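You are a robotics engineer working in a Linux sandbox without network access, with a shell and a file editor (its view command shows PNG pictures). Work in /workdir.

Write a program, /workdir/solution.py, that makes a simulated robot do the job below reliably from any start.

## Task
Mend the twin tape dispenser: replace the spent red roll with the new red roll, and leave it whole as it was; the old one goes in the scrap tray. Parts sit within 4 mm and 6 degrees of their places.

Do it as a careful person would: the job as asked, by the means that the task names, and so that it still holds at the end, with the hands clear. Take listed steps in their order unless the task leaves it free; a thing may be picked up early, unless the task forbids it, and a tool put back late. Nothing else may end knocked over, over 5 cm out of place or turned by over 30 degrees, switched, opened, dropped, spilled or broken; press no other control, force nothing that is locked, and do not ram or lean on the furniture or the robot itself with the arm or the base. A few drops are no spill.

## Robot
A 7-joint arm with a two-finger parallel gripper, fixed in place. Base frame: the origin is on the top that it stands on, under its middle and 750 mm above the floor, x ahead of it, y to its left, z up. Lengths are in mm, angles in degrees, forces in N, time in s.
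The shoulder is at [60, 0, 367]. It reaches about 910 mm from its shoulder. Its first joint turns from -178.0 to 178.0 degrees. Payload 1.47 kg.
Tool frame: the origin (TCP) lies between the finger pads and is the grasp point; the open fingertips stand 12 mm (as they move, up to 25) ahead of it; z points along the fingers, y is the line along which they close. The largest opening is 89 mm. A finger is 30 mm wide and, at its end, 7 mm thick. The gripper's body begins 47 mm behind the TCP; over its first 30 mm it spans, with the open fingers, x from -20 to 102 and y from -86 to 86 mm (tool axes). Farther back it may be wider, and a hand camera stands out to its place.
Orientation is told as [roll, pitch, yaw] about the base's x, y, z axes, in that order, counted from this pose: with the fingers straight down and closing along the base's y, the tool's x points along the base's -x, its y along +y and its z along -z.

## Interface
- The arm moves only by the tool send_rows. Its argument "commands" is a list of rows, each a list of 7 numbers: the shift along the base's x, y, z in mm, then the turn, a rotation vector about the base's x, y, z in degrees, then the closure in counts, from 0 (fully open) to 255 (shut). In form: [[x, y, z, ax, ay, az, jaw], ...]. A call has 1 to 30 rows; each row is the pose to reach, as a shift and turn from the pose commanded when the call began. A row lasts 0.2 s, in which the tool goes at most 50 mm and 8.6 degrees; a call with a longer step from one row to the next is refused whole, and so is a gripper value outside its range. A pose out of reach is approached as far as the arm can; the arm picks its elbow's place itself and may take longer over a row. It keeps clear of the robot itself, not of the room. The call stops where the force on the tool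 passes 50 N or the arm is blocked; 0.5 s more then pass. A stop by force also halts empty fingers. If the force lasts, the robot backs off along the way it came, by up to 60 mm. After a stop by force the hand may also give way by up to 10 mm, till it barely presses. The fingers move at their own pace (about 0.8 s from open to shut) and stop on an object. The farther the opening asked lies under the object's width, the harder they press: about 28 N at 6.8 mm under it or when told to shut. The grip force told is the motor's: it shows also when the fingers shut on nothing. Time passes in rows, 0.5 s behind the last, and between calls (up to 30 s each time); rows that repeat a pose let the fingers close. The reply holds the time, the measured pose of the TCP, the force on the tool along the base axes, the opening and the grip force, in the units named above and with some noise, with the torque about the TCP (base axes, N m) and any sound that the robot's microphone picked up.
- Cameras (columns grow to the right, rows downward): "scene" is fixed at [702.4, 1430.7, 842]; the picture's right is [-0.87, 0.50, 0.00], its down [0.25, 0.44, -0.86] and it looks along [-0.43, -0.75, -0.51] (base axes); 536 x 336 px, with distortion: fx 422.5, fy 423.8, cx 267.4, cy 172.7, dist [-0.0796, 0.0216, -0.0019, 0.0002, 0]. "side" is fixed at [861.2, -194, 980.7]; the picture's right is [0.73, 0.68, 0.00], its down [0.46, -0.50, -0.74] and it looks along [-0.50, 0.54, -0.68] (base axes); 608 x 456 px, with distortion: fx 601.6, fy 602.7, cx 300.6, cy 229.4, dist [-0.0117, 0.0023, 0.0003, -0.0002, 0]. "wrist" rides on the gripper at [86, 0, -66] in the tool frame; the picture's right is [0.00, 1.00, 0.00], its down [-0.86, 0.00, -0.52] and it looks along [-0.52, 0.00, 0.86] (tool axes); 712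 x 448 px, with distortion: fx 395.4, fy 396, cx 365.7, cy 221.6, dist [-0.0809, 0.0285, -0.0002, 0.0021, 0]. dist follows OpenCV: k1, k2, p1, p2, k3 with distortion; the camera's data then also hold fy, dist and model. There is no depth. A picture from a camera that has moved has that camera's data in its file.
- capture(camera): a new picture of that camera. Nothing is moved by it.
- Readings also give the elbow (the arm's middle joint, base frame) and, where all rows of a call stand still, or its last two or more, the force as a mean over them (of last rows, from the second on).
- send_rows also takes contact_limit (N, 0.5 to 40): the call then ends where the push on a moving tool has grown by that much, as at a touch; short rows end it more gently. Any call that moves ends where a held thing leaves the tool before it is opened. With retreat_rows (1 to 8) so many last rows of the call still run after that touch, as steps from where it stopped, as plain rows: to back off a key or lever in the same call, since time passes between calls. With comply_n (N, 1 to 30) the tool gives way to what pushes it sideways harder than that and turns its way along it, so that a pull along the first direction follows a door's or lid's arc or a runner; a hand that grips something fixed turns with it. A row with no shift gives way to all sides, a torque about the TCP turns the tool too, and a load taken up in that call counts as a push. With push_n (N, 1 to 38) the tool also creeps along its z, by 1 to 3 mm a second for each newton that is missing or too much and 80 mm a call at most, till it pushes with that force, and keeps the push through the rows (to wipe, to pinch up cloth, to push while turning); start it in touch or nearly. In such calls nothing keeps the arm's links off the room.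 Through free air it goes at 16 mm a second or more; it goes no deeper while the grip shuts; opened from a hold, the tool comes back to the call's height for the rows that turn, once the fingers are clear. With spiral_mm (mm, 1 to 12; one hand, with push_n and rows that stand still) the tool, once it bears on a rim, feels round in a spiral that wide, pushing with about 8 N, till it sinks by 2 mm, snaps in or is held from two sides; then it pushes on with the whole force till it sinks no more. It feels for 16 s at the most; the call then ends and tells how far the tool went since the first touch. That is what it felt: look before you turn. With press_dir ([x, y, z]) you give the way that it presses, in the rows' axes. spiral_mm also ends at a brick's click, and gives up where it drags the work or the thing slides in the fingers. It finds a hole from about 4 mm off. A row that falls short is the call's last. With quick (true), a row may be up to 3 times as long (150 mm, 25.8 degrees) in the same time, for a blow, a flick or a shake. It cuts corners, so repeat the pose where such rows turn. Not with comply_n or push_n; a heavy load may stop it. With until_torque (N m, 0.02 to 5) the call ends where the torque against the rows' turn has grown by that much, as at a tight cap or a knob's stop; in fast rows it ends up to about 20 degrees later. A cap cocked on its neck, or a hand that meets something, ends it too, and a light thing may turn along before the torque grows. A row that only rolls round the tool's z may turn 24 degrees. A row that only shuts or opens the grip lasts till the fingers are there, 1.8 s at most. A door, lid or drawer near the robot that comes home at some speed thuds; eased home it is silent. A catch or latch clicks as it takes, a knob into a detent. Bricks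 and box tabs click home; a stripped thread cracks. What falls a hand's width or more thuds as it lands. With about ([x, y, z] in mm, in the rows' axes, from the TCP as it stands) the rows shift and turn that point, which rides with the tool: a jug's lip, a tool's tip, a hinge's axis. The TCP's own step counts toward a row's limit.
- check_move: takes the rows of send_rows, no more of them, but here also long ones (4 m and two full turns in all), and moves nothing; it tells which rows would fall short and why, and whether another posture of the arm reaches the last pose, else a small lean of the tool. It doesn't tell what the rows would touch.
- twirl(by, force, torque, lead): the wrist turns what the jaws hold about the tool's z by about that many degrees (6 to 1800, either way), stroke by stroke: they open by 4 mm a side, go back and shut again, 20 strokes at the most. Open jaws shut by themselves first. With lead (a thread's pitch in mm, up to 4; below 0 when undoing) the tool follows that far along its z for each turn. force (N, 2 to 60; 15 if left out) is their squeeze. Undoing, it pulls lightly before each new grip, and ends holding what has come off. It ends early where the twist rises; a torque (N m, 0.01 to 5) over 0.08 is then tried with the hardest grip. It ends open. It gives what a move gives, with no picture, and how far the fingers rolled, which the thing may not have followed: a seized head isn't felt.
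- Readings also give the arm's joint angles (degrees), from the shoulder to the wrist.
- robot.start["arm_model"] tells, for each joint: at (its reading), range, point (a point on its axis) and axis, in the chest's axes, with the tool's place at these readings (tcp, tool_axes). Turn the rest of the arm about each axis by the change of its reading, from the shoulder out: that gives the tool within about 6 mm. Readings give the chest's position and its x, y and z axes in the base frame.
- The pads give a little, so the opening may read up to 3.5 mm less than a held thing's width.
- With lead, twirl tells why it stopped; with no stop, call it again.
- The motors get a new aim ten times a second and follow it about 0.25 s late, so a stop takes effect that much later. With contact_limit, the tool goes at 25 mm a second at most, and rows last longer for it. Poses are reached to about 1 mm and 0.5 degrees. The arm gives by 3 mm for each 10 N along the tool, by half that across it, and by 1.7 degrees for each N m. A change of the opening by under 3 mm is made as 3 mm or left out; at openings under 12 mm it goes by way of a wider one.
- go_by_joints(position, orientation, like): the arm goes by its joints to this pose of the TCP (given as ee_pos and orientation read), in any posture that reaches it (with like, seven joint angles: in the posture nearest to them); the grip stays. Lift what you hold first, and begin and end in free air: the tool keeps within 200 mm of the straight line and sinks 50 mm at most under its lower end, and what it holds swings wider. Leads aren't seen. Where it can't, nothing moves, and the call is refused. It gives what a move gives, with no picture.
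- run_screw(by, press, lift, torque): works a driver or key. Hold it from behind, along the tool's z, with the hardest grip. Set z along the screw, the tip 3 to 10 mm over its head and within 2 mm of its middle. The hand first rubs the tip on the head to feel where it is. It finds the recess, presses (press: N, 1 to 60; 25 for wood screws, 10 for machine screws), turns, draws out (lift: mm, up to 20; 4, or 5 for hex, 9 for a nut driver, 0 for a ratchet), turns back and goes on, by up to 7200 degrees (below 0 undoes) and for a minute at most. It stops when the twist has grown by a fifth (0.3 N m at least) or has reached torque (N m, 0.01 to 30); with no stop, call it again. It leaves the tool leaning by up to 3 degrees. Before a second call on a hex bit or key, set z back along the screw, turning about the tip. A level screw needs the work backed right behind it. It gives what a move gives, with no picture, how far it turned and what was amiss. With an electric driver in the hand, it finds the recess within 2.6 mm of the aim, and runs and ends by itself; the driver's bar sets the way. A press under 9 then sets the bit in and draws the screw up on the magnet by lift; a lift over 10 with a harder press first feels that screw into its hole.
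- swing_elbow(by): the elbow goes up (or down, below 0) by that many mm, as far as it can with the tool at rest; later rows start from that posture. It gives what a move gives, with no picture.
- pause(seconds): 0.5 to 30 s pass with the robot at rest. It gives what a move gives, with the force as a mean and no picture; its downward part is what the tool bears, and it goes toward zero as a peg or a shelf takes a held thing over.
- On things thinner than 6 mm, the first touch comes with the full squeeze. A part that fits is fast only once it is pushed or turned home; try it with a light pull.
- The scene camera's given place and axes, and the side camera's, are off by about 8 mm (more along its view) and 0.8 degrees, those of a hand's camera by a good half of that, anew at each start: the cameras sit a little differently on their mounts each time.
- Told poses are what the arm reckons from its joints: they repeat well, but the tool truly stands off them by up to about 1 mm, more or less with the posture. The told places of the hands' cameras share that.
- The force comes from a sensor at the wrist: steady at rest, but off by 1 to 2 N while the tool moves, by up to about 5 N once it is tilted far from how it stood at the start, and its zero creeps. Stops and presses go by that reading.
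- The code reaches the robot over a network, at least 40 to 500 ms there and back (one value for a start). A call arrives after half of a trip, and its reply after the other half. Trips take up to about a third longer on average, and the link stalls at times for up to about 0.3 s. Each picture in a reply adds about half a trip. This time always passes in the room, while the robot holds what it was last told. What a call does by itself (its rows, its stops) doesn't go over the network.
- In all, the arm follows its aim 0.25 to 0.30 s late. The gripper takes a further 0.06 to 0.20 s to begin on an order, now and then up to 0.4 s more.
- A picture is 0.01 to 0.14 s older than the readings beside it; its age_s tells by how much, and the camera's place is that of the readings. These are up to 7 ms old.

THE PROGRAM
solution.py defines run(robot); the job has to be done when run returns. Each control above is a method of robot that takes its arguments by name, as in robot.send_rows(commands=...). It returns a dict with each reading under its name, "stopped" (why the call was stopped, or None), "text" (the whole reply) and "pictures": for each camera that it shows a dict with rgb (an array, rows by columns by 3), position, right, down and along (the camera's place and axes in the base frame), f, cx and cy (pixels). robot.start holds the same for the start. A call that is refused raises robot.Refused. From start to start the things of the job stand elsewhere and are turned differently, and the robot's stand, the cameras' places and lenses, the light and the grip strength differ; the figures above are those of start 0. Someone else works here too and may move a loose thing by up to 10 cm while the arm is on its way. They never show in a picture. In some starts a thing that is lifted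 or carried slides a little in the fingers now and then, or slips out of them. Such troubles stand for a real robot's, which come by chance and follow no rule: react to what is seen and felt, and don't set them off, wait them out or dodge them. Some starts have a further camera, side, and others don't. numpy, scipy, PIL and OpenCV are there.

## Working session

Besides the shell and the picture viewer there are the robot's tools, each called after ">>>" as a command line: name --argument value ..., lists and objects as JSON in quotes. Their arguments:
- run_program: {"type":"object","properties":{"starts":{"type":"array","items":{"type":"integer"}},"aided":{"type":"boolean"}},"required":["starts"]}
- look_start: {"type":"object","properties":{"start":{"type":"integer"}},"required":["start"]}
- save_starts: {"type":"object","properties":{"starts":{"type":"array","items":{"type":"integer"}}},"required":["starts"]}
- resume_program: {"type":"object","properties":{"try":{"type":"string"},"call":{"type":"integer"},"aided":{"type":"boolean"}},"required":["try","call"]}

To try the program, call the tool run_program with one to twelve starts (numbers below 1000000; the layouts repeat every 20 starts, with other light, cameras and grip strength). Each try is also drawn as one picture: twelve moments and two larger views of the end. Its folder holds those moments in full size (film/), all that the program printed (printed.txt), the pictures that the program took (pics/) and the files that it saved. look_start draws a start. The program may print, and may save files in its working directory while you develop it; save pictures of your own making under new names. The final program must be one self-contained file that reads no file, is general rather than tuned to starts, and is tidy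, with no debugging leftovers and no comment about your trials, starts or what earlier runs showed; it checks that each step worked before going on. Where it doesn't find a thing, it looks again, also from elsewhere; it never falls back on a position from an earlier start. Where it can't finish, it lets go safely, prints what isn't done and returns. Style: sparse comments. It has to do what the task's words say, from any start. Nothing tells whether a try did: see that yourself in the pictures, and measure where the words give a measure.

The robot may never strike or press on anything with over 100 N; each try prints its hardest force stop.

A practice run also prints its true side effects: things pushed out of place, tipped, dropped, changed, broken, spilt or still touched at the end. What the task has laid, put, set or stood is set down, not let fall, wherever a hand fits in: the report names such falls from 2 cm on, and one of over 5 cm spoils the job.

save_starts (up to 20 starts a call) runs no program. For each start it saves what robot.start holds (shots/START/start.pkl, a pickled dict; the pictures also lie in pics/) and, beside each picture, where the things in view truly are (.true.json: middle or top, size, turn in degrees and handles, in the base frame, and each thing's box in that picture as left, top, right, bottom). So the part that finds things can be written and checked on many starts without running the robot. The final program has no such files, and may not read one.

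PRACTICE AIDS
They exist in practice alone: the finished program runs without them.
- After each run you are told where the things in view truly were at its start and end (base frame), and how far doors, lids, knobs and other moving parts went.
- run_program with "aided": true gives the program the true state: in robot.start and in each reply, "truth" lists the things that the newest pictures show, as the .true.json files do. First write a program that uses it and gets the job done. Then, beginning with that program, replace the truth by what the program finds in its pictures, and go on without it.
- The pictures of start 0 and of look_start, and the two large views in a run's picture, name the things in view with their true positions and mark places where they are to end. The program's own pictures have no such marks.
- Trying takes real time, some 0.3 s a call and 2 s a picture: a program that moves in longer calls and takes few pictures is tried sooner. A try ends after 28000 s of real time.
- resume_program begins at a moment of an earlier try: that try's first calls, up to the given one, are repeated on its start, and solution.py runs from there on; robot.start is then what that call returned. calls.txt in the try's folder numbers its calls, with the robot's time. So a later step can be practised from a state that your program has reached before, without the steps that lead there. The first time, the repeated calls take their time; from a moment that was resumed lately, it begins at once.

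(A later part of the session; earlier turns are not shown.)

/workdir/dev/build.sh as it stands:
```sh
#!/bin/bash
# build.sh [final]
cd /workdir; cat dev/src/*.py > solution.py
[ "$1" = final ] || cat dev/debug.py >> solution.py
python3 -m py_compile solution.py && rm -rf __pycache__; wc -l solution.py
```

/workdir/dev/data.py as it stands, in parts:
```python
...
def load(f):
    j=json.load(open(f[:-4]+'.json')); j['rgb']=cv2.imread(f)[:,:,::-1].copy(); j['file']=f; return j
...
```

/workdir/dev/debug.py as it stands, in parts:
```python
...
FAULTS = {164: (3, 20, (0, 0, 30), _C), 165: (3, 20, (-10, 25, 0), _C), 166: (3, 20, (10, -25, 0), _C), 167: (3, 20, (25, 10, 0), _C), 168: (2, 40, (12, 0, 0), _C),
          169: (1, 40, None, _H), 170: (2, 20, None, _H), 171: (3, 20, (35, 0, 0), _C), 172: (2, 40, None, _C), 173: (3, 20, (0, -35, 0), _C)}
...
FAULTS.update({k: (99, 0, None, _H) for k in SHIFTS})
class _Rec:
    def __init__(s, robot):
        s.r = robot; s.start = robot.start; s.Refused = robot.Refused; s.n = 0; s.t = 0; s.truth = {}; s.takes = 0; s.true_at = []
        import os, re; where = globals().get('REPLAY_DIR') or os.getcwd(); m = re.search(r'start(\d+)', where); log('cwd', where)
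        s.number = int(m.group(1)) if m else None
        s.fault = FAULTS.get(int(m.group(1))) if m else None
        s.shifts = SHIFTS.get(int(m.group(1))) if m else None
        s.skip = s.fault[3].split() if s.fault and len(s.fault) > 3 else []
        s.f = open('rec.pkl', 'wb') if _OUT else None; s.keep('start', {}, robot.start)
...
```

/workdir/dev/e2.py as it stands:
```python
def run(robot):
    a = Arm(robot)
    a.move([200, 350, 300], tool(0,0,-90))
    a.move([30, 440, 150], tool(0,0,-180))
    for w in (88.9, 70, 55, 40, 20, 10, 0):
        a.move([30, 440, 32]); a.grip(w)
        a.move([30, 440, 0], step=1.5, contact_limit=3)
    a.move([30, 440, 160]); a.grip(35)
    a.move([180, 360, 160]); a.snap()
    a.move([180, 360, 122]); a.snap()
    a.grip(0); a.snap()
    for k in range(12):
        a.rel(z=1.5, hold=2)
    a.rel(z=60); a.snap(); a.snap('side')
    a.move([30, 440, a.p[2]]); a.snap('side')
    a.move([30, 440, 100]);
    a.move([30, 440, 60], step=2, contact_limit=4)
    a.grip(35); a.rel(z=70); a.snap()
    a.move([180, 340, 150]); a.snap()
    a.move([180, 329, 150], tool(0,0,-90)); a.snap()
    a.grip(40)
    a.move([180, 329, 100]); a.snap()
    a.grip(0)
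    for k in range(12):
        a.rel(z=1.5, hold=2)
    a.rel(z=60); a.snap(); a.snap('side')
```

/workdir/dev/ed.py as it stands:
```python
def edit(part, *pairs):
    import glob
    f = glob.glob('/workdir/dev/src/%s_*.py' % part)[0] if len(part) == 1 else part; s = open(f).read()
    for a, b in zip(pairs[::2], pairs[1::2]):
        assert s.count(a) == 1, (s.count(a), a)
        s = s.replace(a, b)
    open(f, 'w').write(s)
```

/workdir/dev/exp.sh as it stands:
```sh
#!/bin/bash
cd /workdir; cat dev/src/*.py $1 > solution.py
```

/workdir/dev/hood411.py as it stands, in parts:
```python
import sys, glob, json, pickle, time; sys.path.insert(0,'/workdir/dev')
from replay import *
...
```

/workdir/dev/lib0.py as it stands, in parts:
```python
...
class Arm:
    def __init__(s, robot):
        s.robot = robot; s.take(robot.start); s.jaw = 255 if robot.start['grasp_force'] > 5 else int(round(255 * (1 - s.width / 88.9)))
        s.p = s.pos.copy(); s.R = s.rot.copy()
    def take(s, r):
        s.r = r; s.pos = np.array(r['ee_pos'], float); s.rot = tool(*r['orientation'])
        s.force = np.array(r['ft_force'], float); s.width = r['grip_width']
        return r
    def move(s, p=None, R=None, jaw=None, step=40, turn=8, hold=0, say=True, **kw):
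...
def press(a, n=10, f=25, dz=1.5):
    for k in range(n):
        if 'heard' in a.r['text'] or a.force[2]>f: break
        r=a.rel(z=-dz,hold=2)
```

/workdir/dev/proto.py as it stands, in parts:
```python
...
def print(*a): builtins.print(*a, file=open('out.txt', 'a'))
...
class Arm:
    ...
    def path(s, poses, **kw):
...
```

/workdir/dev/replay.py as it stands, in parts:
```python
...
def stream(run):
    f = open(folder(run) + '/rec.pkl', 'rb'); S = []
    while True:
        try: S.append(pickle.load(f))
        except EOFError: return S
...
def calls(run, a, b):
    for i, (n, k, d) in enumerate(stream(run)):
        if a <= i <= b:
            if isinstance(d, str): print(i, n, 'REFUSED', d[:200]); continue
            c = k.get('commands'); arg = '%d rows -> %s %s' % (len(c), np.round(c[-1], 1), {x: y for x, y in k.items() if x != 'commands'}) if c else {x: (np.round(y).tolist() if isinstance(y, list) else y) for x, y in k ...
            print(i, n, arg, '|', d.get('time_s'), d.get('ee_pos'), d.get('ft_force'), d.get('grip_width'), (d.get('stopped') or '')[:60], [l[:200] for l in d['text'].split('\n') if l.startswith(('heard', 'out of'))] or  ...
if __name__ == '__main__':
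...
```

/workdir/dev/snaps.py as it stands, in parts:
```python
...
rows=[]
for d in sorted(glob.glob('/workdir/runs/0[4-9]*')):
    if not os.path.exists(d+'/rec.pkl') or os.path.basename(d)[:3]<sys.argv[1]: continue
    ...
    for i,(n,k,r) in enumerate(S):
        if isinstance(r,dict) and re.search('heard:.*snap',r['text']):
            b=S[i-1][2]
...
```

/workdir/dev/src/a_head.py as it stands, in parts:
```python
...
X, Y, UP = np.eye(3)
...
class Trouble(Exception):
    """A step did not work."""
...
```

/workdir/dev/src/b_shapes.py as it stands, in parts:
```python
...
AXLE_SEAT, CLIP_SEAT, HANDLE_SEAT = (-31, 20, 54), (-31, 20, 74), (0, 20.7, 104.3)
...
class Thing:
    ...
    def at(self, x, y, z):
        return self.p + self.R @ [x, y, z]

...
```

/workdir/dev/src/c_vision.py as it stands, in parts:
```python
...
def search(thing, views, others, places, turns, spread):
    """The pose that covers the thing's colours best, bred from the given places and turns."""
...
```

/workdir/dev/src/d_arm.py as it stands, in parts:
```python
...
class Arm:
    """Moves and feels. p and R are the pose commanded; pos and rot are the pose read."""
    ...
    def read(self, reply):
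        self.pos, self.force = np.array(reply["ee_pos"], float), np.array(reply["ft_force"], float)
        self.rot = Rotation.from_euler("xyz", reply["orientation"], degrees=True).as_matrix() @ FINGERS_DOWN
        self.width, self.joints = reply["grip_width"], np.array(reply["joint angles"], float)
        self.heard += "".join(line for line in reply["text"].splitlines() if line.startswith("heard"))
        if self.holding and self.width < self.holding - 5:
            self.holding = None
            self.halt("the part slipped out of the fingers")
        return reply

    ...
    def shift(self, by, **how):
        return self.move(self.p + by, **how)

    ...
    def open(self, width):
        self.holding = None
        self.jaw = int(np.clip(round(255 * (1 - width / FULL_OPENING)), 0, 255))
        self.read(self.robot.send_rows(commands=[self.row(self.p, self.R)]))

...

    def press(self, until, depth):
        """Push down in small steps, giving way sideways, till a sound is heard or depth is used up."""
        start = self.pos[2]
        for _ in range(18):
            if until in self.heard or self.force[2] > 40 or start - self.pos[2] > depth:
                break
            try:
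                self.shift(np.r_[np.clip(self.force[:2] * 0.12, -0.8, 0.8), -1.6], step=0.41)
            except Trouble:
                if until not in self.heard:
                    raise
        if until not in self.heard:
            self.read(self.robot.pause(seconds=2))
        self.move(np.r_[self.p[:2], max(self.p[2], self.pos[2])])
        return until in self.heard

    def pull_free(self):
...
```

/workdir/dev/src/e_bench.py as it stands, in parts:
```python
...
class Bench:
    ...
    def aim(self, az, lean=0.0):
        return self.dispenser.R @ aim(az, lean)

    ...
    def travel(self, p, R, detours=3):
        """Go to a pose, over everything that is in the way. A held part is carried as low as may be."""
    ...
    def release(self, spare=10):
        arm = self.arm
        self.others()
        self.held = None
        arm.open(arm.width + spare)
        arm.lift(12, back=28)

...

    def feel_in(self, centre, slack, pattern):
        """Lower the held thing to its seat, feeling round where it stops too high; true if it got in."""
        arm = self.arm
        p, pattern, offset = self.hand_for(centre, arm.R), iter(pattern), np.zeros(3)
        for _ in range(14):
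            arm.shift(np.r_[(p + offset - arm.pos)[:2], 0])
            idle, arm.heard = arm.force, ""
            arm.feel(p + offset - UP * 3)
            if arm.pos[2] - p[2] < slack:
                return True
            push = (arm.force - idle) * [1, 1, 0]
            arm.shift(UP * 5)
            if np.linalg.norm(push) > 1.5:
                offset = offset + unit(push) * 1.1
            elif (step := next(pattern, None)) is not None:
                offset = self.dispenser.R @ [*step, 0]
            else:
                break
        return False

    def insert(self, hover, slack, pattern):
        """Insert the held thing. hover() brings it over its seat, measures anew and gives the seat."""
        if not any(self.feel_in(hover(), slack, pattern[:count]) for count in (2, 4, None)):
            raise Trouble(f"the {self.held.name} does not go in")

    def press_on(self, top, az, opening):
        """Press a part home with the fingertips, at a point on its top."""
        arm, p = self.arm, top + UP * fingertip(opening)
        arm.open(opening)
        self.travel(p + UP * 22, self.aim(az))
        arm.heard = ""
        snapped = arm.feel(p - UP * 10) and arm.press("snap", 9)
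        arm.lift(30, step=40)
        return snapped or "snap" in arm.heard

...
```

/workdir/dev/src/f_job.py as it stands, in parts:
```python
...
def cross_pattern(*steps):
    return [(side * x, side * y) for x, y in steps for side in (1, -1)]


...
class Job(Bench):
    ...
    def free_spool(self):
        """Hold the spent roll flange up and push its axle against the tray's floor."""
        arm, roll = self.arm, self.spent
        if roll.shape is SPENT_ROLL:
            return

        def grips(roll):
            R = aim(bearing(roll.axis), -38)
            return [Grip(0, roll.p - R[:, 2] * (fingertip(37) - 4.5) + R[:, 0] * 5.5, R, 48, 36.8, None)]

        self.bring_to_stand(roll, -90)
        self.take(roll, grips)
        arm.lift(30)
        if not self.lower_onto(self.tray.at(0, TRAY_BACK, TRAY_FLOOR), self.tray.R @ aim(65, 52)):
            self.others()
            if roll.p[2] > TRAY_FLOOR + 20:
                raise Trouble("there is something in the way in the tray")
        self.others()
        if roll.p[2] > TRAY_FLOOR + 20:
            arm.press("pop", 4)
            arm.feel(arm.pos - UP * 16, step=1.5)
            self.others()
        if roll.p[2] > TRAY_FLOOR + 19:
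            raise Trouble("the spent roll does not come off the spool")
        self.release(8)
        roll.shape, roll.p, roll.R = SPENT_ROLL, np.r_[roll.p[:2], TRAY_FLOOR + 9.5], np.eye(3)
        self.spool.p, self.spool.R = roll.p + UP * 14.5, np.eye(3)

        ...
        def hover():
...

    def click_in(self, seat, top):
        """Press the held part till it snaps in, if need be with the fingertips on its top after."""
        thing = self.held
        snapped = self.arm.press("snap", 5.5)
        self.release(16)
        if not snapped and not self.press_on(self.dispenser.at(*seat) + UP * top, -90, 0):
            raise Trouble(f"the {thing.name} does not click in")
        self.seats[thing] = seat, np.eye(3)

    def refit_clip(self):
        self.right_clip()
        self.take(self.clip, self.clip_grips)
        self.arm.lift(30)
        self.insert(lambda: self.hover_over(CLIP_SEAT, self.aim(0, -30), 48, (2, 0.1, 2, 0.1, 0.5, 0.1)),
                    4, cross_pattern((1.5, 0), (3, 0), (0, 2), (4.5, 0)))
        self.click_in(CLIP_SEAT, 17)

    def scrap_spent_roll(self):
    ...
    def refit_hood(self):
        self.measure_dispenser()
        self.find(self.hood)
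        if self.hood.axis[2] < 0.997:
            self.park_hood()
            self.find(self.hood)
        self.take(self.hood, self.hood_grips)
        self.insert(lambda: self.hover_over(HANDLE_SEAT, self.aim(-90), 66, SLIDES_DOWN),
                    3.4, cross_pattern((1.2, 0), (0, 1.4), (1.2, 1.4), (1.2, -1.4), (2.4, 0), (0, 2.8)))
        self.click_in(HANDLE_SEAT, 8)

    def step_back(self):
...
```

```bash
cd /workdir && grep -h "press False" runs/0[4-6]*/out.txt | head; cat > /tmp/tq.py <<'E'
import sys,glob,re; sys.path.insert(0,'/workdir/dev')
from replay import *
from scipy.spatial.transform import Rotation
np.set_printoptions(precision=0,suppress=True,linewidth=200)
texts=set()
for d in sorted(glob.glob('/workdir/runs/0[4-9]*')):
    if not os.path.exists(d+'/rec.pkl') or os.path.basename(d)[:3]<'043': continue
    f=open(d+'/rec.pkl','rb'); S=[]
    while True:
        try: S.append(pickle.load(f))
        except EOFError: break
    for n,k,r in S:
        if isinstance(r,dict) and r.get('stopped'): texts.add(re.sub(r'[\d.]+','#',r['stopped']))
    sn=[i for i,(n,k,r) in enumerate(S) if isinstance(r,dict) and re.search('heard:.*snap',r['text'])]
    if len(sn)<3: continue
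    i=sn[-1]; j=i
    while 'contact_limit' not in S[j][1]: j-=1
    k=j-1
    while 'ft_force' not in S[k][2]: k-=1
    r0=S[k][2]; R=Rotation.from_euler('z',r0['orientation'][2],degrees=True).as_matrix()
    o=[]
    for n,kw,r in S[j+1:i]:
        F=(np.array(r['ft_force'])-r0['ft_force'])@R; T=(np.array(r['torque'])-r0['torque'])@R*1000
        if F[2]>8: o.append('%2.0f:(%3.0f %3.0f) z%.1f'%(F[2],-T[1]/F[2],T[0]/F[2],r['ee_pos'][2]-S[i+1][2]['ee_pos'][2]))
    print(os.path.basename(d)[9:],'grip %.0f'%S[i][2]['grasp_force'],'touch %.1f seat %.1f'%(S[j][2]['ee_pos'][2]-S[i+1][2]['ee_pos'][2],S[i+1][2]['ee_pos'][2]),' '.join(o[:3]))
print(*texts,sep='\n')
E
python3 /tmp/tq.py
```

```text
200 grip 28 touch 4.3 seat 127.1 12:(  0  11) z1.2 15:(  1   9) z1.2 19:(  2   8) z1.1
208 grip 28 touch 1.6 seat 126.2 11:(  9  13) z1.1
213 grip 28 touch 1.2 seat 122.6  8:(  7   0) z0.9 11:(  7   3) z0.9 15:(  5   7) z0.8
203 grip 28 touch 1.2 seat 122.6  9:( 12   9) z1.1 14:( 14  10) z1.0 18:( 13   9) z1.0
206 grip 28 touch 1.2 seat 122.4  8:(  2  12) z1.2 10:(  3  14) z1.2 15:(  4  12) z1.1
215 grip 28 touch 1.4 seat 122.1  9:(  6  12) z1.2 13:(  6  12) z1.1 14:(  7  11) z1.1
216 grip 28 touch 1.5 seat 130.1  9:(  0   1) z1.2 11:(  3   5) z1.2 15:(  3   9) z1.1
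228 grip 28 touch 2.0 seat 122.6 12:(  2   7) z1.0 14:( -1   9) z1.0
241 grip 28 touch 0.9 seat 122.6 12:( -3   6) z0.8 15:( -1   9) z0.8 19:(  2   9) z0.7
242 grip 28 touch 1.1 seat 122.6  9:( -5   1) z1.0 14:( -3   4) z1.1 18:(  0   6) z1.1
248 grip 28 touch 1.5 seat 122.7 10:(  6   9) z1.2 11:(  7   9) z1.1 16:(  2  12) z0.7
268 grip 28 touch 1.5 seat 123.1  9:(-10  13) z1.3 10:(-10  17) z1.3 16:( -5  11) z1.3
250 grip 28 touch 1.4 seat 122.5  9:(  4  14) z1.2 14:(  5  12) z1.1 16:(  5   9) z1.1
251 grip 29 touch 1.3 seat 122.1 10:( -2  14) z1.1 14:(  4  13) z1.2 16:(  2  14) z1.2
252 grip 28 touch 1.3 seat 123.0 11:(  2  15) z1.2 13:(  7  12) z1.1 17:(  9  13) z1.0
253 grip 28 touch 1.4 seat 122.6  9:( -8  -2) z1.0 10:( -7   5) z1.0 15:( -0   7) z0.9
254 grip 28 touch 1.3 seat 122.7  8:( 12  11) z1.1  9:( 12  13) z1.1 14:(  9  11) z1.1
255 grip 28 touch 1.7 seat 122.4  8:( 18   0) z1.3 11:(  9   7) z1.2 15:(  9  11) z0.9
256 grip 28 touch 1.0 seat 122.9 10:(  4  17) z0.9 14:(  4  15) z0.8 18:(  3  15) z0.8
257 grip 28 touch 0.9 seat 122.6 10:(  4  15) z0.8 14:(  4  13) z0.7 16:(  4  11) z0.7
258 grip 28 touch 1.2 seat 123.7  8:( -8  -8) z0.8 10:( -5  -5) z0.7 15:( -2   4) z0.8
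259 grip 28 touch 1.4 seat 122.3 10:(  2   9) z1.1 15:(  2   9) z1.1 16:(  3  10) z1.0
264 grip 28 touch 1.2 seat 122.9  9:( 12   6) z1.1 13:( 11   9) z1.0 17:(  9   6) z1.0
267 grip 28 touch 2.2 seat 122.8  8:(  6 -11) z1.4 12:(  5  -1) z1.3 13:(  5   2) z1.3
280 grip 28 touch 1.3 seat 122.4  9:( 21   7) z1.0 11:( 17   8) z1.0 15:( 12  11) z0.9
282 grip 29 touch 1.0 seat 122.7 12:( 13  10) z0.8 14:( 13   9) z0.7 18:(  9  11) z0.5
283 grip 28 touch 1.3 seat 122.4 10:(  6   5) z1.2 14:(  9   9) z1.1 18:(  8  10) z1.1
284 grip 28 touch 3.8 seat 121.8 11:( 15  32) z2.9 13:( 23  29) z2.8 17:( 18  25) z2.8
285 grip 28 touch 1.4 seat 123.1 10:(  3   6) z1.1 14:(  6   8) z1.2 17:(  6   9) z1.1
286 grip 28 touch 1.4 seat 122.4  8:( 17   6) z1.1 11:( 15   8) z1.0 15:( 10  11) z1.0
287 grip 28 touch 1.7 seat 122.3 10:(  6   5) z1.2 14:( -1  10) z1.0 16:(  5  10) z0.9
288 grip 28 touch 1.0 seat 123.1  9:(-10  18) z0.9 14:( -4  14) z0.8 16:( -5  15) z0.7
289 grip 28 touch 1.4 seat 122.8  9:(  7  15) z1.3 14:(  6  12) z1.2 18:(  5  14) z1.1
290 grip 28 touch 1.4 seat 122.8  8:( -8   7) z1.2 11:( -6  11) z1.2 14:( -3  12) z1.1
295 grip 28 touch 1.0 seat 122.7  9:(  2  18) z0.9 14:(  5  17) z0.8 17:(  6  15) z0.8
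281 grip 28 touch 1.5 seat 121.6 10:(  5   8) z1.2 15:(  3  10) z1.1 19:(  3  11) z1.1
293 grip 28 touch 1.2 seat 122.6  9:( 11  15) z1.0 10:( 13  15) z1.0 14:( 11  12) z0.9
296 grip 28 touch 1.2 seat 123.1 10:(  1   4) z1.0 15:(  3   7) z0.9 17:(  5  11) z0.7
299 grip 28 touch 1.5 seat 122.9  9:( -2  -1) z1.1 10:( -1   1) z1.0 15:(  0   8) z1.0
300 grip 28 touch 1.8 seat 127.1 11:( 18   6) z1.1 13:( 11  10) z0.9
303 grip 27 touch 1.2 seat 123.0 10:(  7  14) z1.1 14:(  7  13) z1.0 18:(  8  14) z1.0
306 grip 28 touch 3.9 seat 122.7  8:( -6  -5) z1.1 11:( -2  -1) z1.1 15:( -1   7) z1.0
309 grip 28 touch 1.4 seat 125.1  8:( 14   6) z1.3 10:( 11   9) z1.2 15:( 10   9) z1.2
312 grip 28 touch 1.1 seat 122.6  8:( -2   6) z1.0 10:(  0  10) z0.9 14:(  3  10) z0.8
315 grip 28 touch 1.0 seat 122.3  9:(  0  10) z0.9 13:(  4   8) z0.7 17:(  5  10) z0.6
411 grip 28 touch 1.2 seat 122.6  8:(  7  13) z0.9 13:(  8  12) z0.8 18:(  5  13) z0.8
stopped in row #: the held thing left the tool; the commanded pose is now the measured one
stopped in row #: the force on the tool passed its limit at # N (the readings are from after the stop); the commanded pose is now the measured one
stopped in row #: the force on the tool changed by as much as was asked; the commanded pose now lies on the row's line, as far along as the tool got
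```

```bash
cd /workdir && python3 - <<'E'
import sys; sys.path.insert(0,'dev')
from ed import edit
edit('d','''    def press(self, until, depth):
        """Push down in small steps, giving way sideways, till a sound is heard or depth is used up."""
        start = self.pos[2]
        for _ in range(18):
            if until in self.heard or self.force[2] > 40 or start - self.pos[2] > depth:
                break
            try:
                self.shift(np.r_[np.clip(self.force[:2] * 0.12, -0.8, 0.8), -1.6], step=0.41)
            except Trouble:
                if until not in self.heard:
                    raise
        if until not in self.heard:
            self.read(self.robot.pause(seconds=2))
        self.move(np.r_[self.p[:2], max(self.p[2], self.pos[2])])
        return until in self.heard
''','''    def press(self, until, depth, most):
        """Push down in small steps, giving way sideways, till a sound is heard; then ease off.

        A part that gives way lands with about twice the push, so the push is kept to most newtons.
        """
        start, lead = self.pos[2], self.p - self.pos
        try:
            for _ in range(20):
                spare = most - self.force[2]
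                if until in self.heard or spare < 1 or start - self.pos[2] > depth:
                    break
                self.shift(np.r_[np.clip(self.force[:2] * 0.12, -0.8, 0.8), -min(1.6, 0.3 * spare)], step=0.41)
            self.move(np.r_[(self.pos + lead)[:2], max(self.p[2], self.pos[2])])
        except Trouble:
            if until not in self.heard:
                raise
        return until in self.heard
''','''        if self.holding and self.width < self.holding - 5:
''','''        if "now the measured one" in reply["text"]:
            self.p, self.R = self.pos, self.rot
        if self.holding and self.width < self.holding - 5:
''')
edit('e','''    def feel_in(self, centre, slack, pattern):
        """Lower the held thing to its seat, feeling round where it stops too high; true if it got in."""
''','''    def feel_in(self, centre, slack, pattern, click):
        """Lower the held thing to its seat, feeling round where it stops too high; true if it got in.

        With click, it also has to snap in under that force, or else it stands on an edge.
        """
''','''            if arm.pos[2] - p[2] < slack:
                return True
''','''            if arm.pos[2] - p[2] < slack:
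                if not click or arm.press("snap", 5.5, click):
                    return True
                slack = arm.pos[2] - p[2] - 1
''','''    def insert(self, hover, slack, pattern):''','''    def insert(self, hover, slack, pattern, clicks=(0, 0, 0)):''',
'''        if not any(self.feel_in(hover(), slack, pattern[:count]) for count in (2, 4, None)):''',
'''        if not any(self.feel_in(hover(), slack, pattern[:count], click) for count, click in zip((2, 4, None), clicks)):''',
'''arm.press("snap", 9)''','''arm.press("snap", 9, 37)''')
edit('f','''arm.press("pop", 4)''','''arm.press("pop", 4, 37)''',
'''    def click_in(self, seat, top):
        """Press the held part till it snaps in, if need be with the fingertips on its top after."""
        thing = self.held
        snapped = self.arm.press("snap", 5.5)
        self.release(16)
        if not snapped and not self.press_on(self.dispenser.at(*seat) + UP * top, -90, 0):
            raise Trouble(f"the {thing.name} does not click in")
        self.seats[thing] = seat, np.eye(3)

''','',
'''                    4, cross_pattern((1.5, 0), (3, 0), (0, 2), (4.5, 0)))
        self.click_in(CLIP_SEAT, 17)
''','''                    4, cross_pattern((1.5, 0), (3, 0), (0, 2), (4.5, 0)), clicks=(21, 25, 32))
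        self.seats[self.clip] = CLIP_SEAT, np.eye(3)
        self.release(16)
''','''                    3.4, cross_pattern((1.2, 0), (0, 1.4), (1.2, 1.4), (1.2, -1.4), (2.4, 0), (0, 2.8)))
        self.click_in(HANDLE_SEAT, 8)
''','''                    3.4, cross_pattern((1.2, 0), (0, 1.4), (1.2, 1.4), (1.2, -1.4), (2.4, 0), (0, 2.8)),
                    clicks=(33, 34, 38))
        self.seats[self.hood] = HANDLE_SEAT, np.eye(3)
        self.release(16)
''')
E
grep -n "press_on" dev/src/*.py
cat > /tmp/xh.py <<'E'

np.set_printoptions(precision=1, suppress=True, linewidth=200)
_read = Arm.read
def read(s, r):
    if r['stopped'] or 'heard' in r['text'] or globals().get('ALL'): print(r['time_s'], r['ee_pos'], r['ft_force'], r['torque'], (r['stopped'] or '')[:70], [l for l in r['text'].splitlines() if l.startswith('heard')] or '')
    return _read(s, r)
Arm.read = read
E
cat > /tmp/x2.py <<'E'
def run(robot):
    arm = Arm(robot); arm.jaw = 255
    while arm.force[2] < 33 and not arm.heard:
        arm.shift(np.r_[np.clip(arm.force[:2] * 0.12, -0.8, 0.8), -min(1.6, 0.3 * (34 - arm.force[2]))], step=0.41)
    global ALL; ALL = 1
    try:
        for _ in range(8):
            if arm.heard: break
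            arm.shift(X * 0.5)
    except Trouble as e: print(e)
E
dev/exp.sh "/tmp/xh.py /tmp/x2.py"
cat > /tmp/pop.py <<'E'
import sys,glob,re; sys.path.insert(0,'/workdir/dev')
from replay import *
o=[]
for d in sorted(glob.glob('/workdir/runs/0[4-9]*')):
    if not os.path.exists(d+'/rec.pkl') or os.path.basename(d)[:3]<'043': continue
    f=open(d+'/rec.pkl','rb'); S=[]
    while True:
        try: S.append(pickle.load(f))
        except EOFError: break
    for i,(n,k,r) in enumerate(S):
        if isinstance(r,dict) and re.search('heard:.*pop',r['text']) and r['ee_pos'][2]<80: o.append((round(S[i-1][2].get('ft_force',[0,0,0])[2]),'contact_limit' in k))
print(o)
E
python3 /tmp/pop.py
```

```text
dev/src/e_bench.py:422:    def press_on(self, top, az, opening):
dev/src/f_job.py:281:        if not self.press_on(roll.p + UP * 18, 0, 9):
[(0, True), (-1, True), (1, True), (0, True), (0, True), (0, True), (0, True), (-1, True), (-1, True), (0, True), (0, True), (1, True), (-2, True), (0, False), (0, True), (0, True), (-1, True), (0, True), (0, True), (1, True), (0, True), (0, True), (0, True), (0, True), (0, True), (0, True), (0, True), (0, True), (0, True), (-1, True), (0, True), (1, True), (3, True), (0, True), (0, True), (0, True), (0, True), (0, True), (-1, True), (0, True), (-2, True), (-3, True), (-1, True), (0, True), (0, True), (-3, True), (-1, True), (0, True), (0, True), (0, True), (-3, True), (0, True), (1, True), (-3, True), (1, True), (-1, True), (0, True), (-1, True), (1, True), (1, True), (-2, True), (0, True), (1, True)]
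```

>>> resume_program --try "061_start439" --call 318 --aided true

```text
start 439: the program ran to its end; ended at 535 s after 20 calls; force stops 0; side effects: twin hood is still touched; picture: runs/064_start439/film.png
truly, at the start (base frame, mm): ribbed spool middle [180.0, 391.0, 54.0], turned 65.0 degrees; ribbed spool middle [180.0, 329.0, 54.0], turned 66.0 degrees; green roll middle [180.0, 391.0, 54.0], turned 65.0 degrees; spool clip middle [180.0, 391.0, 74.0], turned 90.0 degrees; red roll middle [85.0, 253.0, 19.0], turned -102.0 degrees; spool clip middle [180.0, 329.0, 74.0], turned 90.0 degrees; dust hood middle [179.0, 360.0, 77.0], turned 90.0 degrees; spent red roll middle [180.0, 329.0, 54.0], turned 66.0 degrees; scrap tray top [190.0, 522.0, 14.0], turned 90.0 degrees; twin tape dispenser middle [200.0, 360.0, 37.0], turned 90.0 degrees; tape work board middle [180.0, 380.0, 5.0], turned 90.0 degrees; scrap tray middle [190.0, 522.0, 24.0], turned 90.0 degrees; tape dispenser middle [16.0, 174.0, 22.0], turned 91.0 degrees; full tape roll middle [-67.0, 343.0, 6.0], turned 90.0 degrees; tape dispenser leaflet middle [-54.0, 630.0, 133.0], turned 91.0 degrees
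truly, at the end (base frame, mm): ribbed spool middle [179.0, 391.0, 54.0], turned 180.0 degrees; ribbed spool middle [179.0, 329.0, 54.0], turned 0.0 degrees; green roll middle [179.0, 391.0, 54.0], turned 180.0 degrees; spool clip middle [179.0, 391.0, 74.0], turned 90.0 degrees; red roll middle [179.0, 329.0, 54.0], turned 0.0 degrees; spool clip middle [179.0, 329.0, 74.0], turned 90.0 degrees; dust hood middle [178.0, 360.0, 77.0], turned 90.0 degrees; spent red roll middle [153.0, 523.0, 24.0], turned 172.0 degrees; scrap tray top [190.0, 523.0, 14.0], turned 90.0 degrees; twin tape dispenser middle [199.0, 360.0, 37.0], turned 90.0 degrees; tape work board middle [180.0, 381.0, 5.0], turned 90.0 degrees; scrap tray middle [190.0, 523.0, 24.0], turned 90.0 degrees; tape dispenser middle [16.0, 174.0, 22.0], turned 91.0 degrees; tape spool middle [1.0, 174.0, 33.0], turned 118.0 degrees; nearly used-up tape end middle [13.0, 171.0, 18.0], turned -89.0 degrees; full tape roll middle [-67.0, 343.0, 6.0], turned 90.0 degrees
509.8 [177.5, 360.3, 125.6] [-0.6, -0.4, -0.6] [0.03, -0.09, -0.03] stopped in row 6: the force on the tool changed by as much as was aske 
530.8 [178.0, 361.4, 124.0] [-1.2, -3.8, 34.0] [-0.45, 0.14, -0.01]  
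531.6 [178.4, 361.3, 123.7] [-2.7, -4.5, 34.2] [-0.38, 0.19, -0.04]  
532.5 [178.5, 361.3, 123.6] [-2.7, -4.5, 34.1] [-0.37, 0.17, -0.03]  
533.4 [178.7, 361.2, 123.5] [-3.6, -4.6, 34.6] [-0.36, 0.11, -0.06]  
534.2 [178.8, 361.2, 123.5] [-3.7, -4.2, 34.1] [-0.38, 0.1, -0.05]  
535.1 [178.0, 359.6, 120.9] [-7.1, -5.5, 30.5] [-0.26, -0.06, -0.1]  ['heard: snap']
```

```bash
cd /workdir && python3 - <<'E'
import sys; sys.path.insert(0,'dev')
from ed import edit
edit('e','''    def press_on(self, top, az, opening):''','''    def press_on(self, top, opening):''','''        self.travel(p + UP * 22, self.aim(az))''','''        self.travel(p + UP * 22, self.aim(0))''')
edit('f','''self.press_on(roll.p + UP * 18, 0, 9)''','''self.press_on(roll.p + UP * 18, opening=9)''')
edit('dev/debug.py','''class _Rec:''','''BIAS = {183: ((2, 0, 3), (0, 2.2, 2)), 185: ((-2, 0, 3), (0, -2.4, 2)), 187: ((0, 2.8, 3), (0, 2.8, 2.5)), 190: ((0, -2.8, 3), (0, -3, 2.5))}
FAULTS.update({k: (99, 0, None, _N) for k in BIAS})
_hover = Job.hover_over
Job.hover_over = lambda s, *a: _hover(s, *a) + s.dispenser.R @ (BIAS[s.robot.number][s.held is s.hood] if s.robot.number in BIAS else np.zeros(3))
class _Rec:''')
E
awk 'length>120{print FILENAME": "FNR}' dev/src/*.py; dev/build.sh
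```

```text
1676 solution.py
```

>>> run_program --starts '[183,185,187,190]' --aided true

```text
start 183: the program ran to its end; ended at 893 s after 582 calls; force stops 0; side effects: none; picture: runs/065_start183/film.png
truly, at the start (base frame, mm): ribbed spool middle [441.0, -230.0, 54.0], turned -30.0 degrees; ribbed spool middle [379.0, -230.0, 54.0], turned -27.0 degrees; green roll middle [441.0, -230.0, 54.0], turned -30.0 degrees; spool clip middle [441.0, -230.0, 74.0], turned 0.0 degrees; red roll middle [296.0, -156.0, 20.0], turned 178.0 degrees; spool clip middle [379.0, -230.0, 74.0], turned 0.0 degrees; dust hood middle [410.0, -229.0, 77.0], turned 0.0 degrees; spent red roll middle [379.0, -230.0, 54.0], turned -27.0 degrees; scrap tray top [572.0, -240.0, 14.0], turned 0.0 degrees; twin tape dispenser middle [410.0, -250.0, 37.0], turned 0.0 degrees; tape work board middle [430.0, -230.0, 5.0], turned 0.0 degrees; scrap tray middle [572.0, -240.0, 24.0], turned 0.0 degrees; full tape roll middle [393.0, 17.0, 6.0], turned 0.0 degrees; tape dispenser leaflet middle [692.0, -9.0, 133.0], turned 2.0 degrees; tape spool middle [224.0, -52.0, 33.0], turned 28.0 degrees; nearly used-up tape roll middle [221.0, -52.0, 33.0], turned 16.0 degrees
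truly, at the end (base frame, mm): ribbed spool middle [443.0, -230.0, 54.0], turned 91.0 degrees; ribbed spool middle [382.0, -231.0, 54.0], turned 90.0 degrees; green roll middle [443.0, -230.0, 54.0], turned 91.0 degrees; spool clip middle [444.0, -230.0, 74.0], turned 1.0 degrees; red roll middle [299.0, -157.0, 20.0], turned 178.0 degrees; spool clip middle [382.0, -230.0, 74.0], turned 1.0 degrees; dust hood middle [413.0, -229.0, 77.0], turned 1.0 degrees; spent red roll middle [382.0, -231.0, 54.0], turned 90.0 degrees; scrap tray top [575.0, -241.0, 14.0], turned 0.0 degrees; twin tape dispenser middle [413.0, -250.0, 37.0], turned 1.0 degrees; tape work board middle [433.0, -231.0, 5.0], turned 0.0 degrees; scrap tray middle [575.0, -241.0, 24.0], turned 0.0 degrees; tape spool middle [224.0, -52.0, 33.0], turned 28.0 degrees; nearly used-up tape roll middle [221.0, -52.0, 33.0], turned 16.0 degrees; tape dispenser middle [224.0, -66.0, 22.0], turned 1.0 degrees; full tape roll middle [393.0, 17.0, 6.0], turned 0.0 degrees
truly, parts that move: top pedestal drawer slides from 0 (shut) to 405 (open) mm: 0 at the start, 0 to 0 on the way, 0 at the end; cable hatch flap turns from 0 (shut) to 100 (open) degrees: 37 at the start, 37 to 37 on the way, 37 at the end
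refit_hood: the hood does not go in
refit_hood: the hood has moved
refit_hood: the hood does not go in
refit_hood: the hood does not go in
The new red roll is in, clip and hood are back on, and the spent roll is in the tray.

start 185: the program ran to its end; ended at 1351 s after 1055 calls; force stops 0; side effects: none; picture: runs/065_start185/film.png
truly, at the start (base frame, mm): green roll middle [180.0, 391.0, 54.0], turned 64.0 degrees; spool clip middle [180.0, 391.0, 74.0], turned 90.0 degrees; red roll middle [260.0, 212.0, 20.0], turned -135.0 degrees; spool clip middle [180.0, 329.0, 74.0], turned 90.0 degrees; dust hood middle [179.0, 360.0, 77.0], turned 90.0 degrees; spent red roll middle [180.0, 329.0, 54.0], turned 67.0 degrees; scrap tray top [190.0, 522.0, 14.0], turned 90.0 degrees
truly, at the end (base frame, mm): ribbed spool middle [179.0, 393.0, 54.0], turned -180.0 degrees; green roll middle [179.0, 393.0, 54.0], turned -180.0 degrees; spool clip middle [179.0, 393.0, 74.0], turned 91.0 degrees; red roll middle [260.0, 215.0, 20.0], turned -135.0 degrees; spool clip middle [221.0, 510.0, 39.0], turned -48.0 degrees; dust hood middle [101.0, 658.0, 35.0], turned 90.0 degrees; spent red roll middle [179.0, 331.0, 54.0], turned 1.0 degrees; scrap tray top [190.0, 525.0, 14.0], turned 90.0 degrees; scrap tray middle [190.0, 525.0, 24.0], turned 90.0 degrees; twin tape dispenser middle [199.0, 362.0, 37.0], turned 91.0 degrees; tape work board middle [180.0, 382.0, 5.0], turned 90.0 degrees; blue cleaning cloth middle [163.0, 646.0, -147.0], its own corners [[306.0, 520.0, -147.0], [292.0, 780.0, -147.0], [29.0, 768.0, -147.0], [43.0, 509.0, -146.0]], 100% lying open; tape dispenser leaflet middle [-52.0, 637.0, 133.0], turned 90.0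 degrees; full tape roll middle [-67.0, 343.0, 6.0], turned 90.0 degrees; top pedestal drawer middle [135.0, 645.0, -246.0], slid to 0.0 (shut 0.0, open 405.0); tape dispenser middle [16.0, 174.0, 22.0], turned 91.0 degrees
truly, parts that move: top pedestal drawer slides from 0 (shut) to 405 (open) mm: 0 at the start, 0 to 0 on the way, 0 at the end; cable hatch flap turns from 0 (shut) to 100 (open) degrees: 37 at the start, 37 to 37 on the way, 37 at the end
refit_clip: the clip does not go in
refit_clip: the clip does not go in
refit_clip: the clip does not go in
refit_clip: the clip does not go in
refit_clip: the clip does not go in
refit_clip: the fingers met something before the clip
refit_clip: the fingers met something before the clip
refit_clip: the fingers met something before the clip
refit_clip: the clip does not go in
refit_clip: the clip does not go in
Stopped, since the clip does not go in. Not done: put the clip back; leave the spent roll in the tray; put the hood back; bring the hand clear.

start 187: the program ran to its end; ended at 2214 s after 1398 calls; force stops 1, the hardest at 50 N; side effects: none; picture: runs/065_start187/film.png
truly, at the start (base frame, mm): ribbed spool middle [180.0, 391.0, 54.0], turned 64.0 degrees; ribbed spool middle [180.0, 329.0, 54.0], turned 67.0 degrees; green roll middle [180.0, 391.0, 54.0], turned 64.0 degrees; spool clip middle [180.0, 391.0, 74.0], turned 90.0 degrees; red roll middle [260.0, 216.0, 20.0], turned 72.0 degrees; spool clip middle [180.0, 329.0, 74.0], turned 90.0 degrees; dust hood middle [179.0, 360.0, 77.0], turned 90.0 degrees; spent red roll middle [180.0, 329.0, 54.0], turned 67.0 degrees; scrap tray top [190.0, 522.0, 14.0], turned 90.0 degrees; twin tape dispenser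 middle [200.0, 360.0, 37.0], turned 90.0 degrees; tape work board middle [180.0, 380.0, 5.0], turned 90.0 degrees; scrap tray middle [190.0, 522.0, 24.0], turned 90.0 degrees
truly, at the end (base frame, mm): ribbed spool middle [176.0, 403.0, 54.0], turned 179.0 degrees; ribbed spool middle [177.0, 344.0, 54.0], turned 1.0 degrees; green roll middle [176.0, 403.0, 54.0], turned 179.0 degrees; spool clip middle [176.0, 405.0, 74.0], turned 91.0 degrees; red roll middle [260.0, 227.0, 20.0], turned 72.0 degrees; spool clip middle [177.0, 343.0, 74.0], turned 91.0 degrees; dust hood middle [93.0, 658.0, 35.0], turned 92.0 degrees; spent red roll middle [177.0, 344.0, 54.0], turned 1.0 degrees; scrap tray top [190.0, 533.0, 14.0], turned 90.0 degrees; tape dispenser leaflet middle [-87.0, 620.0, 133.0], turned 89.0 degrees; scrap tray middle [190.0, 533.0, 24.0], turned 90.0 degrees; blue cleaning cloth middle [163.0, 646.0, -147.0], its own corners [[306.0, 520.0, -147.0], [292.0, 780.0, -147.0], [29.0, 768.0, -147.0], [43.0, 509.0, -146.0]], 100% lying open; tape work board middle [180.0, 391.0, 5.0], turned 90.0 degrees; twin tape dispenser middle [197.0, 374.0, 37.0], turned 91.0 degrees; full tape roll middle [-67.0, 343.0, 6.0], turned 90.0 degrees; top pedestal drawer middle [135.0, 645.0, -246.0], slid to 0.0 (shut 0.0, open 405.0)
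truly, parts that move: top pedestal drawer slides from 0 (shut) to 405 (open) mm: 0 at the start, 0 to 0 on the way, 0 at the end; cable hatch flap turns from 0 (shut) to 100 (open) degrees: 37 at the start, 37 to 37 on the way, 37 at the end
refit_hood: the hood does not go in
refit_hood: the hood does not go in
refit_hood: the hood does not go in
refit_hood: the hood does not go in
refit_hood: the hood does not go in
refit_hood: the hood does not go in
refit_hood: the hood does not go in
refit_hood: the hood does not go in
refit_hood: the hood does not go in
refit_hood: stopped in row 5: the force on the tool passed its limit at 50 N (the readings are from after the stop); the commanded pose is now the measured one
Stopped, since stopped in row 5: the force on the tool passed its limit at 50 N (the readings are from after the stop); the commanded pose is now the measured one. Not done: put the hood back; bring the hand clear.

start 190: the program ran to its end; ended at 2284 s after 1493 calls; force stops 1, the hardest at 50 N; side effects: none; picture: runs/065_start190/film.png
truly, at the start (base frame, mm): ribbed spool middle [180.0, 441.0, 54.0], turned 65.0 degrees; ribbed spool middle [180.0, 379.0, 54.0], turned 66.0 degrees; green roll middle [180.0, 441.0, 54.0], turned 65.0 degrees; spool clip middle [180.0, 441.0, 74.0], turned 90.0 degrees; red roll middle [82.0, 345.0, 18.0], turned 80.0 degrees; spool clip middle [180.0, 379.0, 74.0], turned 90.0 degrees; dust hood middle [179.0, 410.0, 77.0], turned 90.0 degrees; spent red roll middle [180.0, 379.0, 54.0], turned 66.0 degrees; scrap tray top [190.0, 572.0, 14.0], turned 90.0 degrees; full tape roll middle [-67.0, 393.0, 6.0], turned 90.0 degrees; tape spool middle [1.0, 224.0, 33.0], turned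 118.0 degrees; nearly used-up tape roll middle [1.0, 221.0, 33.0], turned 106.0 degrees; tape dispenser leaflet middle [-94.0, 648.0, 133.0], turned 91.0 degrees; tape dispenser middle [16.0, 224.0, 22.0], turned 91.0 degrees; adapter lead middle [-273.0, 488.0, -36.0]; cable hatch flap middle [-297.0, 600.0, 27.0], turned to 37.0 degrees (shut 0.0, open 100.0)
truly, at the end (base frame, mm): ribbed spool middle [192.0, 389.0, 54.0], turned 3.0 degrees; green roll middle [188.0, 448.0, 54.0], turned 3.0 degrees; spool clip middle [188.0, 449.0, 74.0], turned 93.0 degrees; red roll middle [86.0, 353.0, 16.0], turned 85.0 degrees; spool clip middle [191.0, 388.0, 74.0], turned 93.0 degrees; dust hood middle [110.0, 707.0, 35.0], turned 90.0 degrees; spent red roll middle [192.0, 389.0, 54.0], turned 3.0 degrees; scrap tray top [198.0, 581.0, 14.0], turned 90.0 degrees; scrap tray middle [198.0, 581.0, 24.0], turned 90.0 degrees; tape dispenser leaflet middle [-94.0, 648.0, 133.0], turned 91.0 degrees; blue cleaning cloth middle [163.0, 696.0, -147.0], its own corners [[306.0, 570.0, -147.0], [292.0, 830.0, -147.0], [29.0, 818.0, -147.0], [43.0, 559.0, -146.0]], 100% lying open; tape work board middle [189.0, 439.0, 5.0], turned 90.0 degrees; twin tape dispenser middle [210.0, 420.0, 37.0], turned 93.0 degrees; top pedestal drawer middle [135.0, 695.0, -246.0], slid to 0.0 (shut 0.0, open 405.0); full tape roll middle [-67.0, 393.0, 6.0], turned 90.0 degrees; cable hatch flap middle [-297.0, 600.0, 27.0], turned to 37.0 degrees (shut 0.0, open 100.0)
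truly, parts that move: cable hatch flap turns from 0 (shut) to 100 (open) degrees: 37 at the start, 37 to 37 on the way, 37 at the end; top pedestal drawer slides from 0 (shut) to 405 (open) mm: 0 at the start, 0 to 0 on the way, 0 at the end
refit_hood: the hood does not go in
refit_hood: stopped in row 1: the force on the tool passed its limit at 50 N (the readings are from after the stop); the commanded pose is now the measured one
refit_hood: the hood does not go in
refit_hood: the hood does not go in
refit_hood: the hood does not go in
refit_hood: the hood does not go in
refit_hood: the hood does not go in
refit_hood: the hood does not go in
refit_hood: the hood does not go in
refit_hood: the hood does not go in
Stopped, since the hood does not go in. Not done: put the hood back; bring the hand clear.
```

```bash
cd /workdir && for s in 183 187 190; do echo == $s; sed -n '/REFIT_HOOD/,/TROUBLE/p' runs/065_start$s/out.txt | grep "feel\|press\|check_hold" | cut -c4-110 | head -26; done; echo == 185; sed -n '/REFIT_CLIP/,/TROUBLE/p' runs/065_start185/out.txt | grep "feel\|press\|check_hold" | cut -c4-110 | head -30
```

```text
== 183
118 173.1 check_hold [ 0.1  0.  17.2] hood at [  0.9  20.9 170.6] rise 90 err [0.5 0.6 0.3] tilt 0 [0.36, 0
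121 182.9 feel True short [0.1 0.3 6.6] f [-0.7  0.2  0.6]
124 186.4 feel True short [-0.6 -0.4  6.9] f [-1.6 -0.3  0. ]
127 190.2 feel True short [ 0.1 -0.2  6.6] f [-0.8  0.   0.9]
132 194.5 check_hold [ 0.1  0.  18.2] hood at [  1.   21.2 169.1] rise 90 err [ 0.6  0.1 -0.2] tilt 0 [0.36
135 204.2 feel True short [0.  0.2 5.7] f [-0.9  0.1  0. ]
149 226.3 press False hood at [  0.2  19.8 107. ] rise 90
152 229.7 feel True short [0.  0.2 4. ] f [-1.6 -0.1 -0.2]
155 233.9 feel True short [0.  0.4 4. ] f [1.1 0.1 0.2]
158 238.5 feel True short [ 0.1 -0.5  3.7] f [-0.7  0.   0.6]
161 242.2 feel True short [ 0.  -0.2  3.5] f [-0.7  0.4  0.4]
166 246.5 check_hold [ 0.1  0.  18.1] hood at [  0.6  20.6 170.6] rise 90 err [ 0.3 -0.5 -0.7] tilt 3 [0.24
169 256.4 feel True short [0.5 0.1 3.9] f [-1.   0.3  0.6]
186 282.3 press False hood at [ -0.1  20.5 106.1] rise 90
189 285.7 feel True short [0.1 0.6 3.5] f [-1.4  0.4 -0.2]
192 290.1 feel True short [0.5 0.4 3.6] f [ 1.7  0.2 -0.2]
195 293.8 feel True short [-0.4 -0.2  3.4] f [-1.2  0.7  0.7]
198 297.3 feel True short [ 0.4 -0.1  3.6] f [-1.1  0.4  0.7]
201 301.3 feel True short [0.8 0.  3.4] f [-0.8  0.4  0.1]
204 305.6 feel True short [0.1 0.3 4.3] f [-2.1  0.3 -0.4]
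207 309.9 feel True short [0.7 0.4 3.5] f [ 1.2  0.2 -0.2]
210 313.6 feel True short [-0.2 -0.6  3.5] f [-1.3  0.7  0.7]
213 318.1 feel True short [0.5 0.4 3.7] f [ 0.  -0.1  0.1]
216 321.6 feel True short [-0.1 -0.3  5.2] f [-2.3  0.3 -0.2]
219 325.4 feel True short [1.1 0.5 4.5] f [ 1.8  0.1 -1.2]
222 329.0 feel True short [-0.7 -0.3  3.9] f [-0.9  0.2  0.7]
== 187
115 185.2 check_hold [ 0.1  0.  17.6] hood at [ -0.5  20.8 171. ] rise 90 err [-0.5  0.3 -0.3] tilt 0 [0.36
117 192.9 feel True short [ 0.8  1.2 22. ] f [-0.3  0.5  0. ]
120 196.8 feel True short [ 0.1  0.2 21.7] f [-0.2  0.6  0.3]
123 202.3 feel True short [-0.3  0.6  5.5] f [0.  0.6 0.3]
136 224.0 press False hood at [  0.6  19.8 107.4] rise 90
139 227.8 feel True short [0.1 1.  3.5] f [0.  1.6 1.1]
144 232.6 check_hold [ 0.1  0.  17.2] hood at [ -0.1  20.7 170.7] rise 90 err [-0.2 -0.7 -0.6] tilt 3 [0.32
147 242.9 feel True short [0.2 0.6 3.9] f [-0.2  0.6  0.9]
158 261.6 press False hood at [  0.2  21.6 107.1] rise 90
161 265.5 feel True short [0.2 0.  3.5] f [0.3 0.7 0.8]
164 269.4 feel True short [0.4 0.8 3.5] f [0.2 1.3 1. ]
167 273.4 feel True short [-0.1 -0.4  3.9] f [0.1 0.8 1. ]
170 277.3 feel True short [-0.5  0.2  3.6] f [0.2 0.8 0.6]
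175 282.1 check_hold [ 0.1  0.  17.4] hood at [ -0.4  21.  170.2] rise 90 err [-0.2 -1.2 -0.1] tilt 4 [0.32
178 292.3 feel True short [-0.2  0.8  3.5] f [-0.1  0.5  0.8]
190 312.6 press False hood at [  0.4  22.1 107. ] rise 90
193 316.4 feel True short [0.1 0.4 3.5] f [-0.1  0.   0.8]
196 320.2 feel True short [-0.1  0.3  4.2] f [0.1 2.4 0.7]
199 324.1 feel True short [-0.3 -0.   3.9] f [0.4 0.6 0.7]
202 328.1 feel True short [0.  0.3 3.5] f [0.2 0.6 0.4]
205 331.9 feel True short [ 0.5 -0.   3.9] f [0.3 0.1 0.8]
208 335.8 feel True short [-0.2  0.8  3.7] f [0.7 2.4 0.4]
211 339.9 feel True short [-0.1 -0.   3.9] f [ 0.4 -0.1  0. ]
214 343.8 feel True short [0.  0.7 3.8] f [0.4 0.7 1.2]
217 347.6 feel True short [ 0.5 -0.5  4.8] f [ 0.3 -0.5  0.6]
220 352.1 feel True short [-0.5  0.7  5.6] f [-0.6  3.2 -0.8]
== 190
116 183.9 check_hold [-0.2 -0.  18.9] hood at [ -0.1  21.2 170. ] rise 90 err [-0.2 -0.4 -0.3] tilt 0 [0.36
119 193.7 feel True short [-0.1  0.7  5.1] f [0.5 0.2 0. ]
135 218.0 press False hood at [  0.6  20.3 106.6] rise 90
138 221.7 feel True short [-0.8  0.3  2. ] f [0.2 0.1 0.9]
141 225.3 feel True short [0.8 0.6 3.1] f [0.3 2.  0.3]
146 229.6 check_hold [-0.2 -0.  18.6] hood at [  0.6  20.9 171. ] rise 90 err [-0.3  1.3 -1.3] tilt 4 [0.16
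149 239.7 feel True short [-0.4  1.   2.4] f [0.5 0.  0.6]
162 260.2 press False hood at [  0.   18.8 106. ] rise 90
165 263.7 feel True short [0.1 0.1 2.5] f [ 0.3 -0.2  0.7]
168 267.2 feel True short [-0.4  0.8  2.8] f [ 0.7  2.4 -0.1]
171 271.2 feel True short [-0.7  0.4  2.3] f [ 0.4 -0.1  0.6]
174 275.8 feel True short [-0.2 -0.1  2.6] f [0.4 0.9 0.8]
177 279.3 feel True short [-0.   0.7  2.8] f [ 0.2  2.8 -0.5]
182 283.8 check_hold [-0.2 -0.  18.7] hood at [ -0.   20.8 169.9] rise 90 err [-0.5  1.4 -0.4] tilt 4 [0.16
185 293.7 feel True short [0.4 0.4 2.5] f [ 0.6 -0.3  0.8]
202 319.7 press False hood at [  0.8  17.8 105.8] rise 90
205 323.3 feel True short [0.4 0.2 2.1] f [0.5 0.  0.6]
208 326.8 feel True short [0.1 0.4 3.5] f [ 0.3  3.8 -1.8]
211 330.7 feel True short [-0.3  0.2  2.4] f [0.7 0.5 1.2]
214 334.3 feel True short [-0.2  0.4  2.4] f [ 0.4 -0.1  0.7]
217 338.1 feel True short [0.2 0.  2.3] f [ 0.4 -0.3  0.9]
220 341.5 feel True short [-0.3  0.6  3.7] f [0.4 1.7 0.5]
223 345.3 feel True short [-0.4  0.6  2.6] f [ 0.5 -0.5  0.6]
226 348.7 feel True short [-0.1  0.2  4.2] f [ 0.4  1.5 -0.7]
229 353.3 feel True short [ 0.2 -0.1  3.6] f [ 0.6 -0.9  0. ]
232 356.9 feel True short [-0.2 -0.9  3.5] f [ 1.3 -2.7  0.3]
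== 185
83 111.3 feel True short [ 0.9 -0.   0.4] f [0.2 0.5 0.6]
91 122.2 check_hold [-2.2  0.  36.8] clip at [-30.8  20.  121.8] rise 90 err [-0.5  0.3 -0.2] tilt 0 [0.98,
93 128.7 feel True short [ 0.2 -0.2  6.5] f [-0.4  0.5  0.6]
100 137.9 press False clip at [-29.9  19.9  74.8] rise 90
106 143.8 feel True short [0.5 0.5 0.8] f [0.  0.8 0.5]
110 146.4 check_hold [-2.8  0.  36.9] clip at [-31.8  19.8 122.7] rise 90 err [ 0.5  0.1 -2.3] tilt 8 [0.68
131 174.2 press False clip at [-32.5  20.1  69.2] rise 90
150 190.4 check_hold [-5.8  0.  34.7] clip at [-32.6  20.2 125.5] rise 90 err [-0.2  0.5 -4.5] tilt 9 [0.38
163 212.9 press False clip at [-32.8  19.6  67.3] rise 90
```

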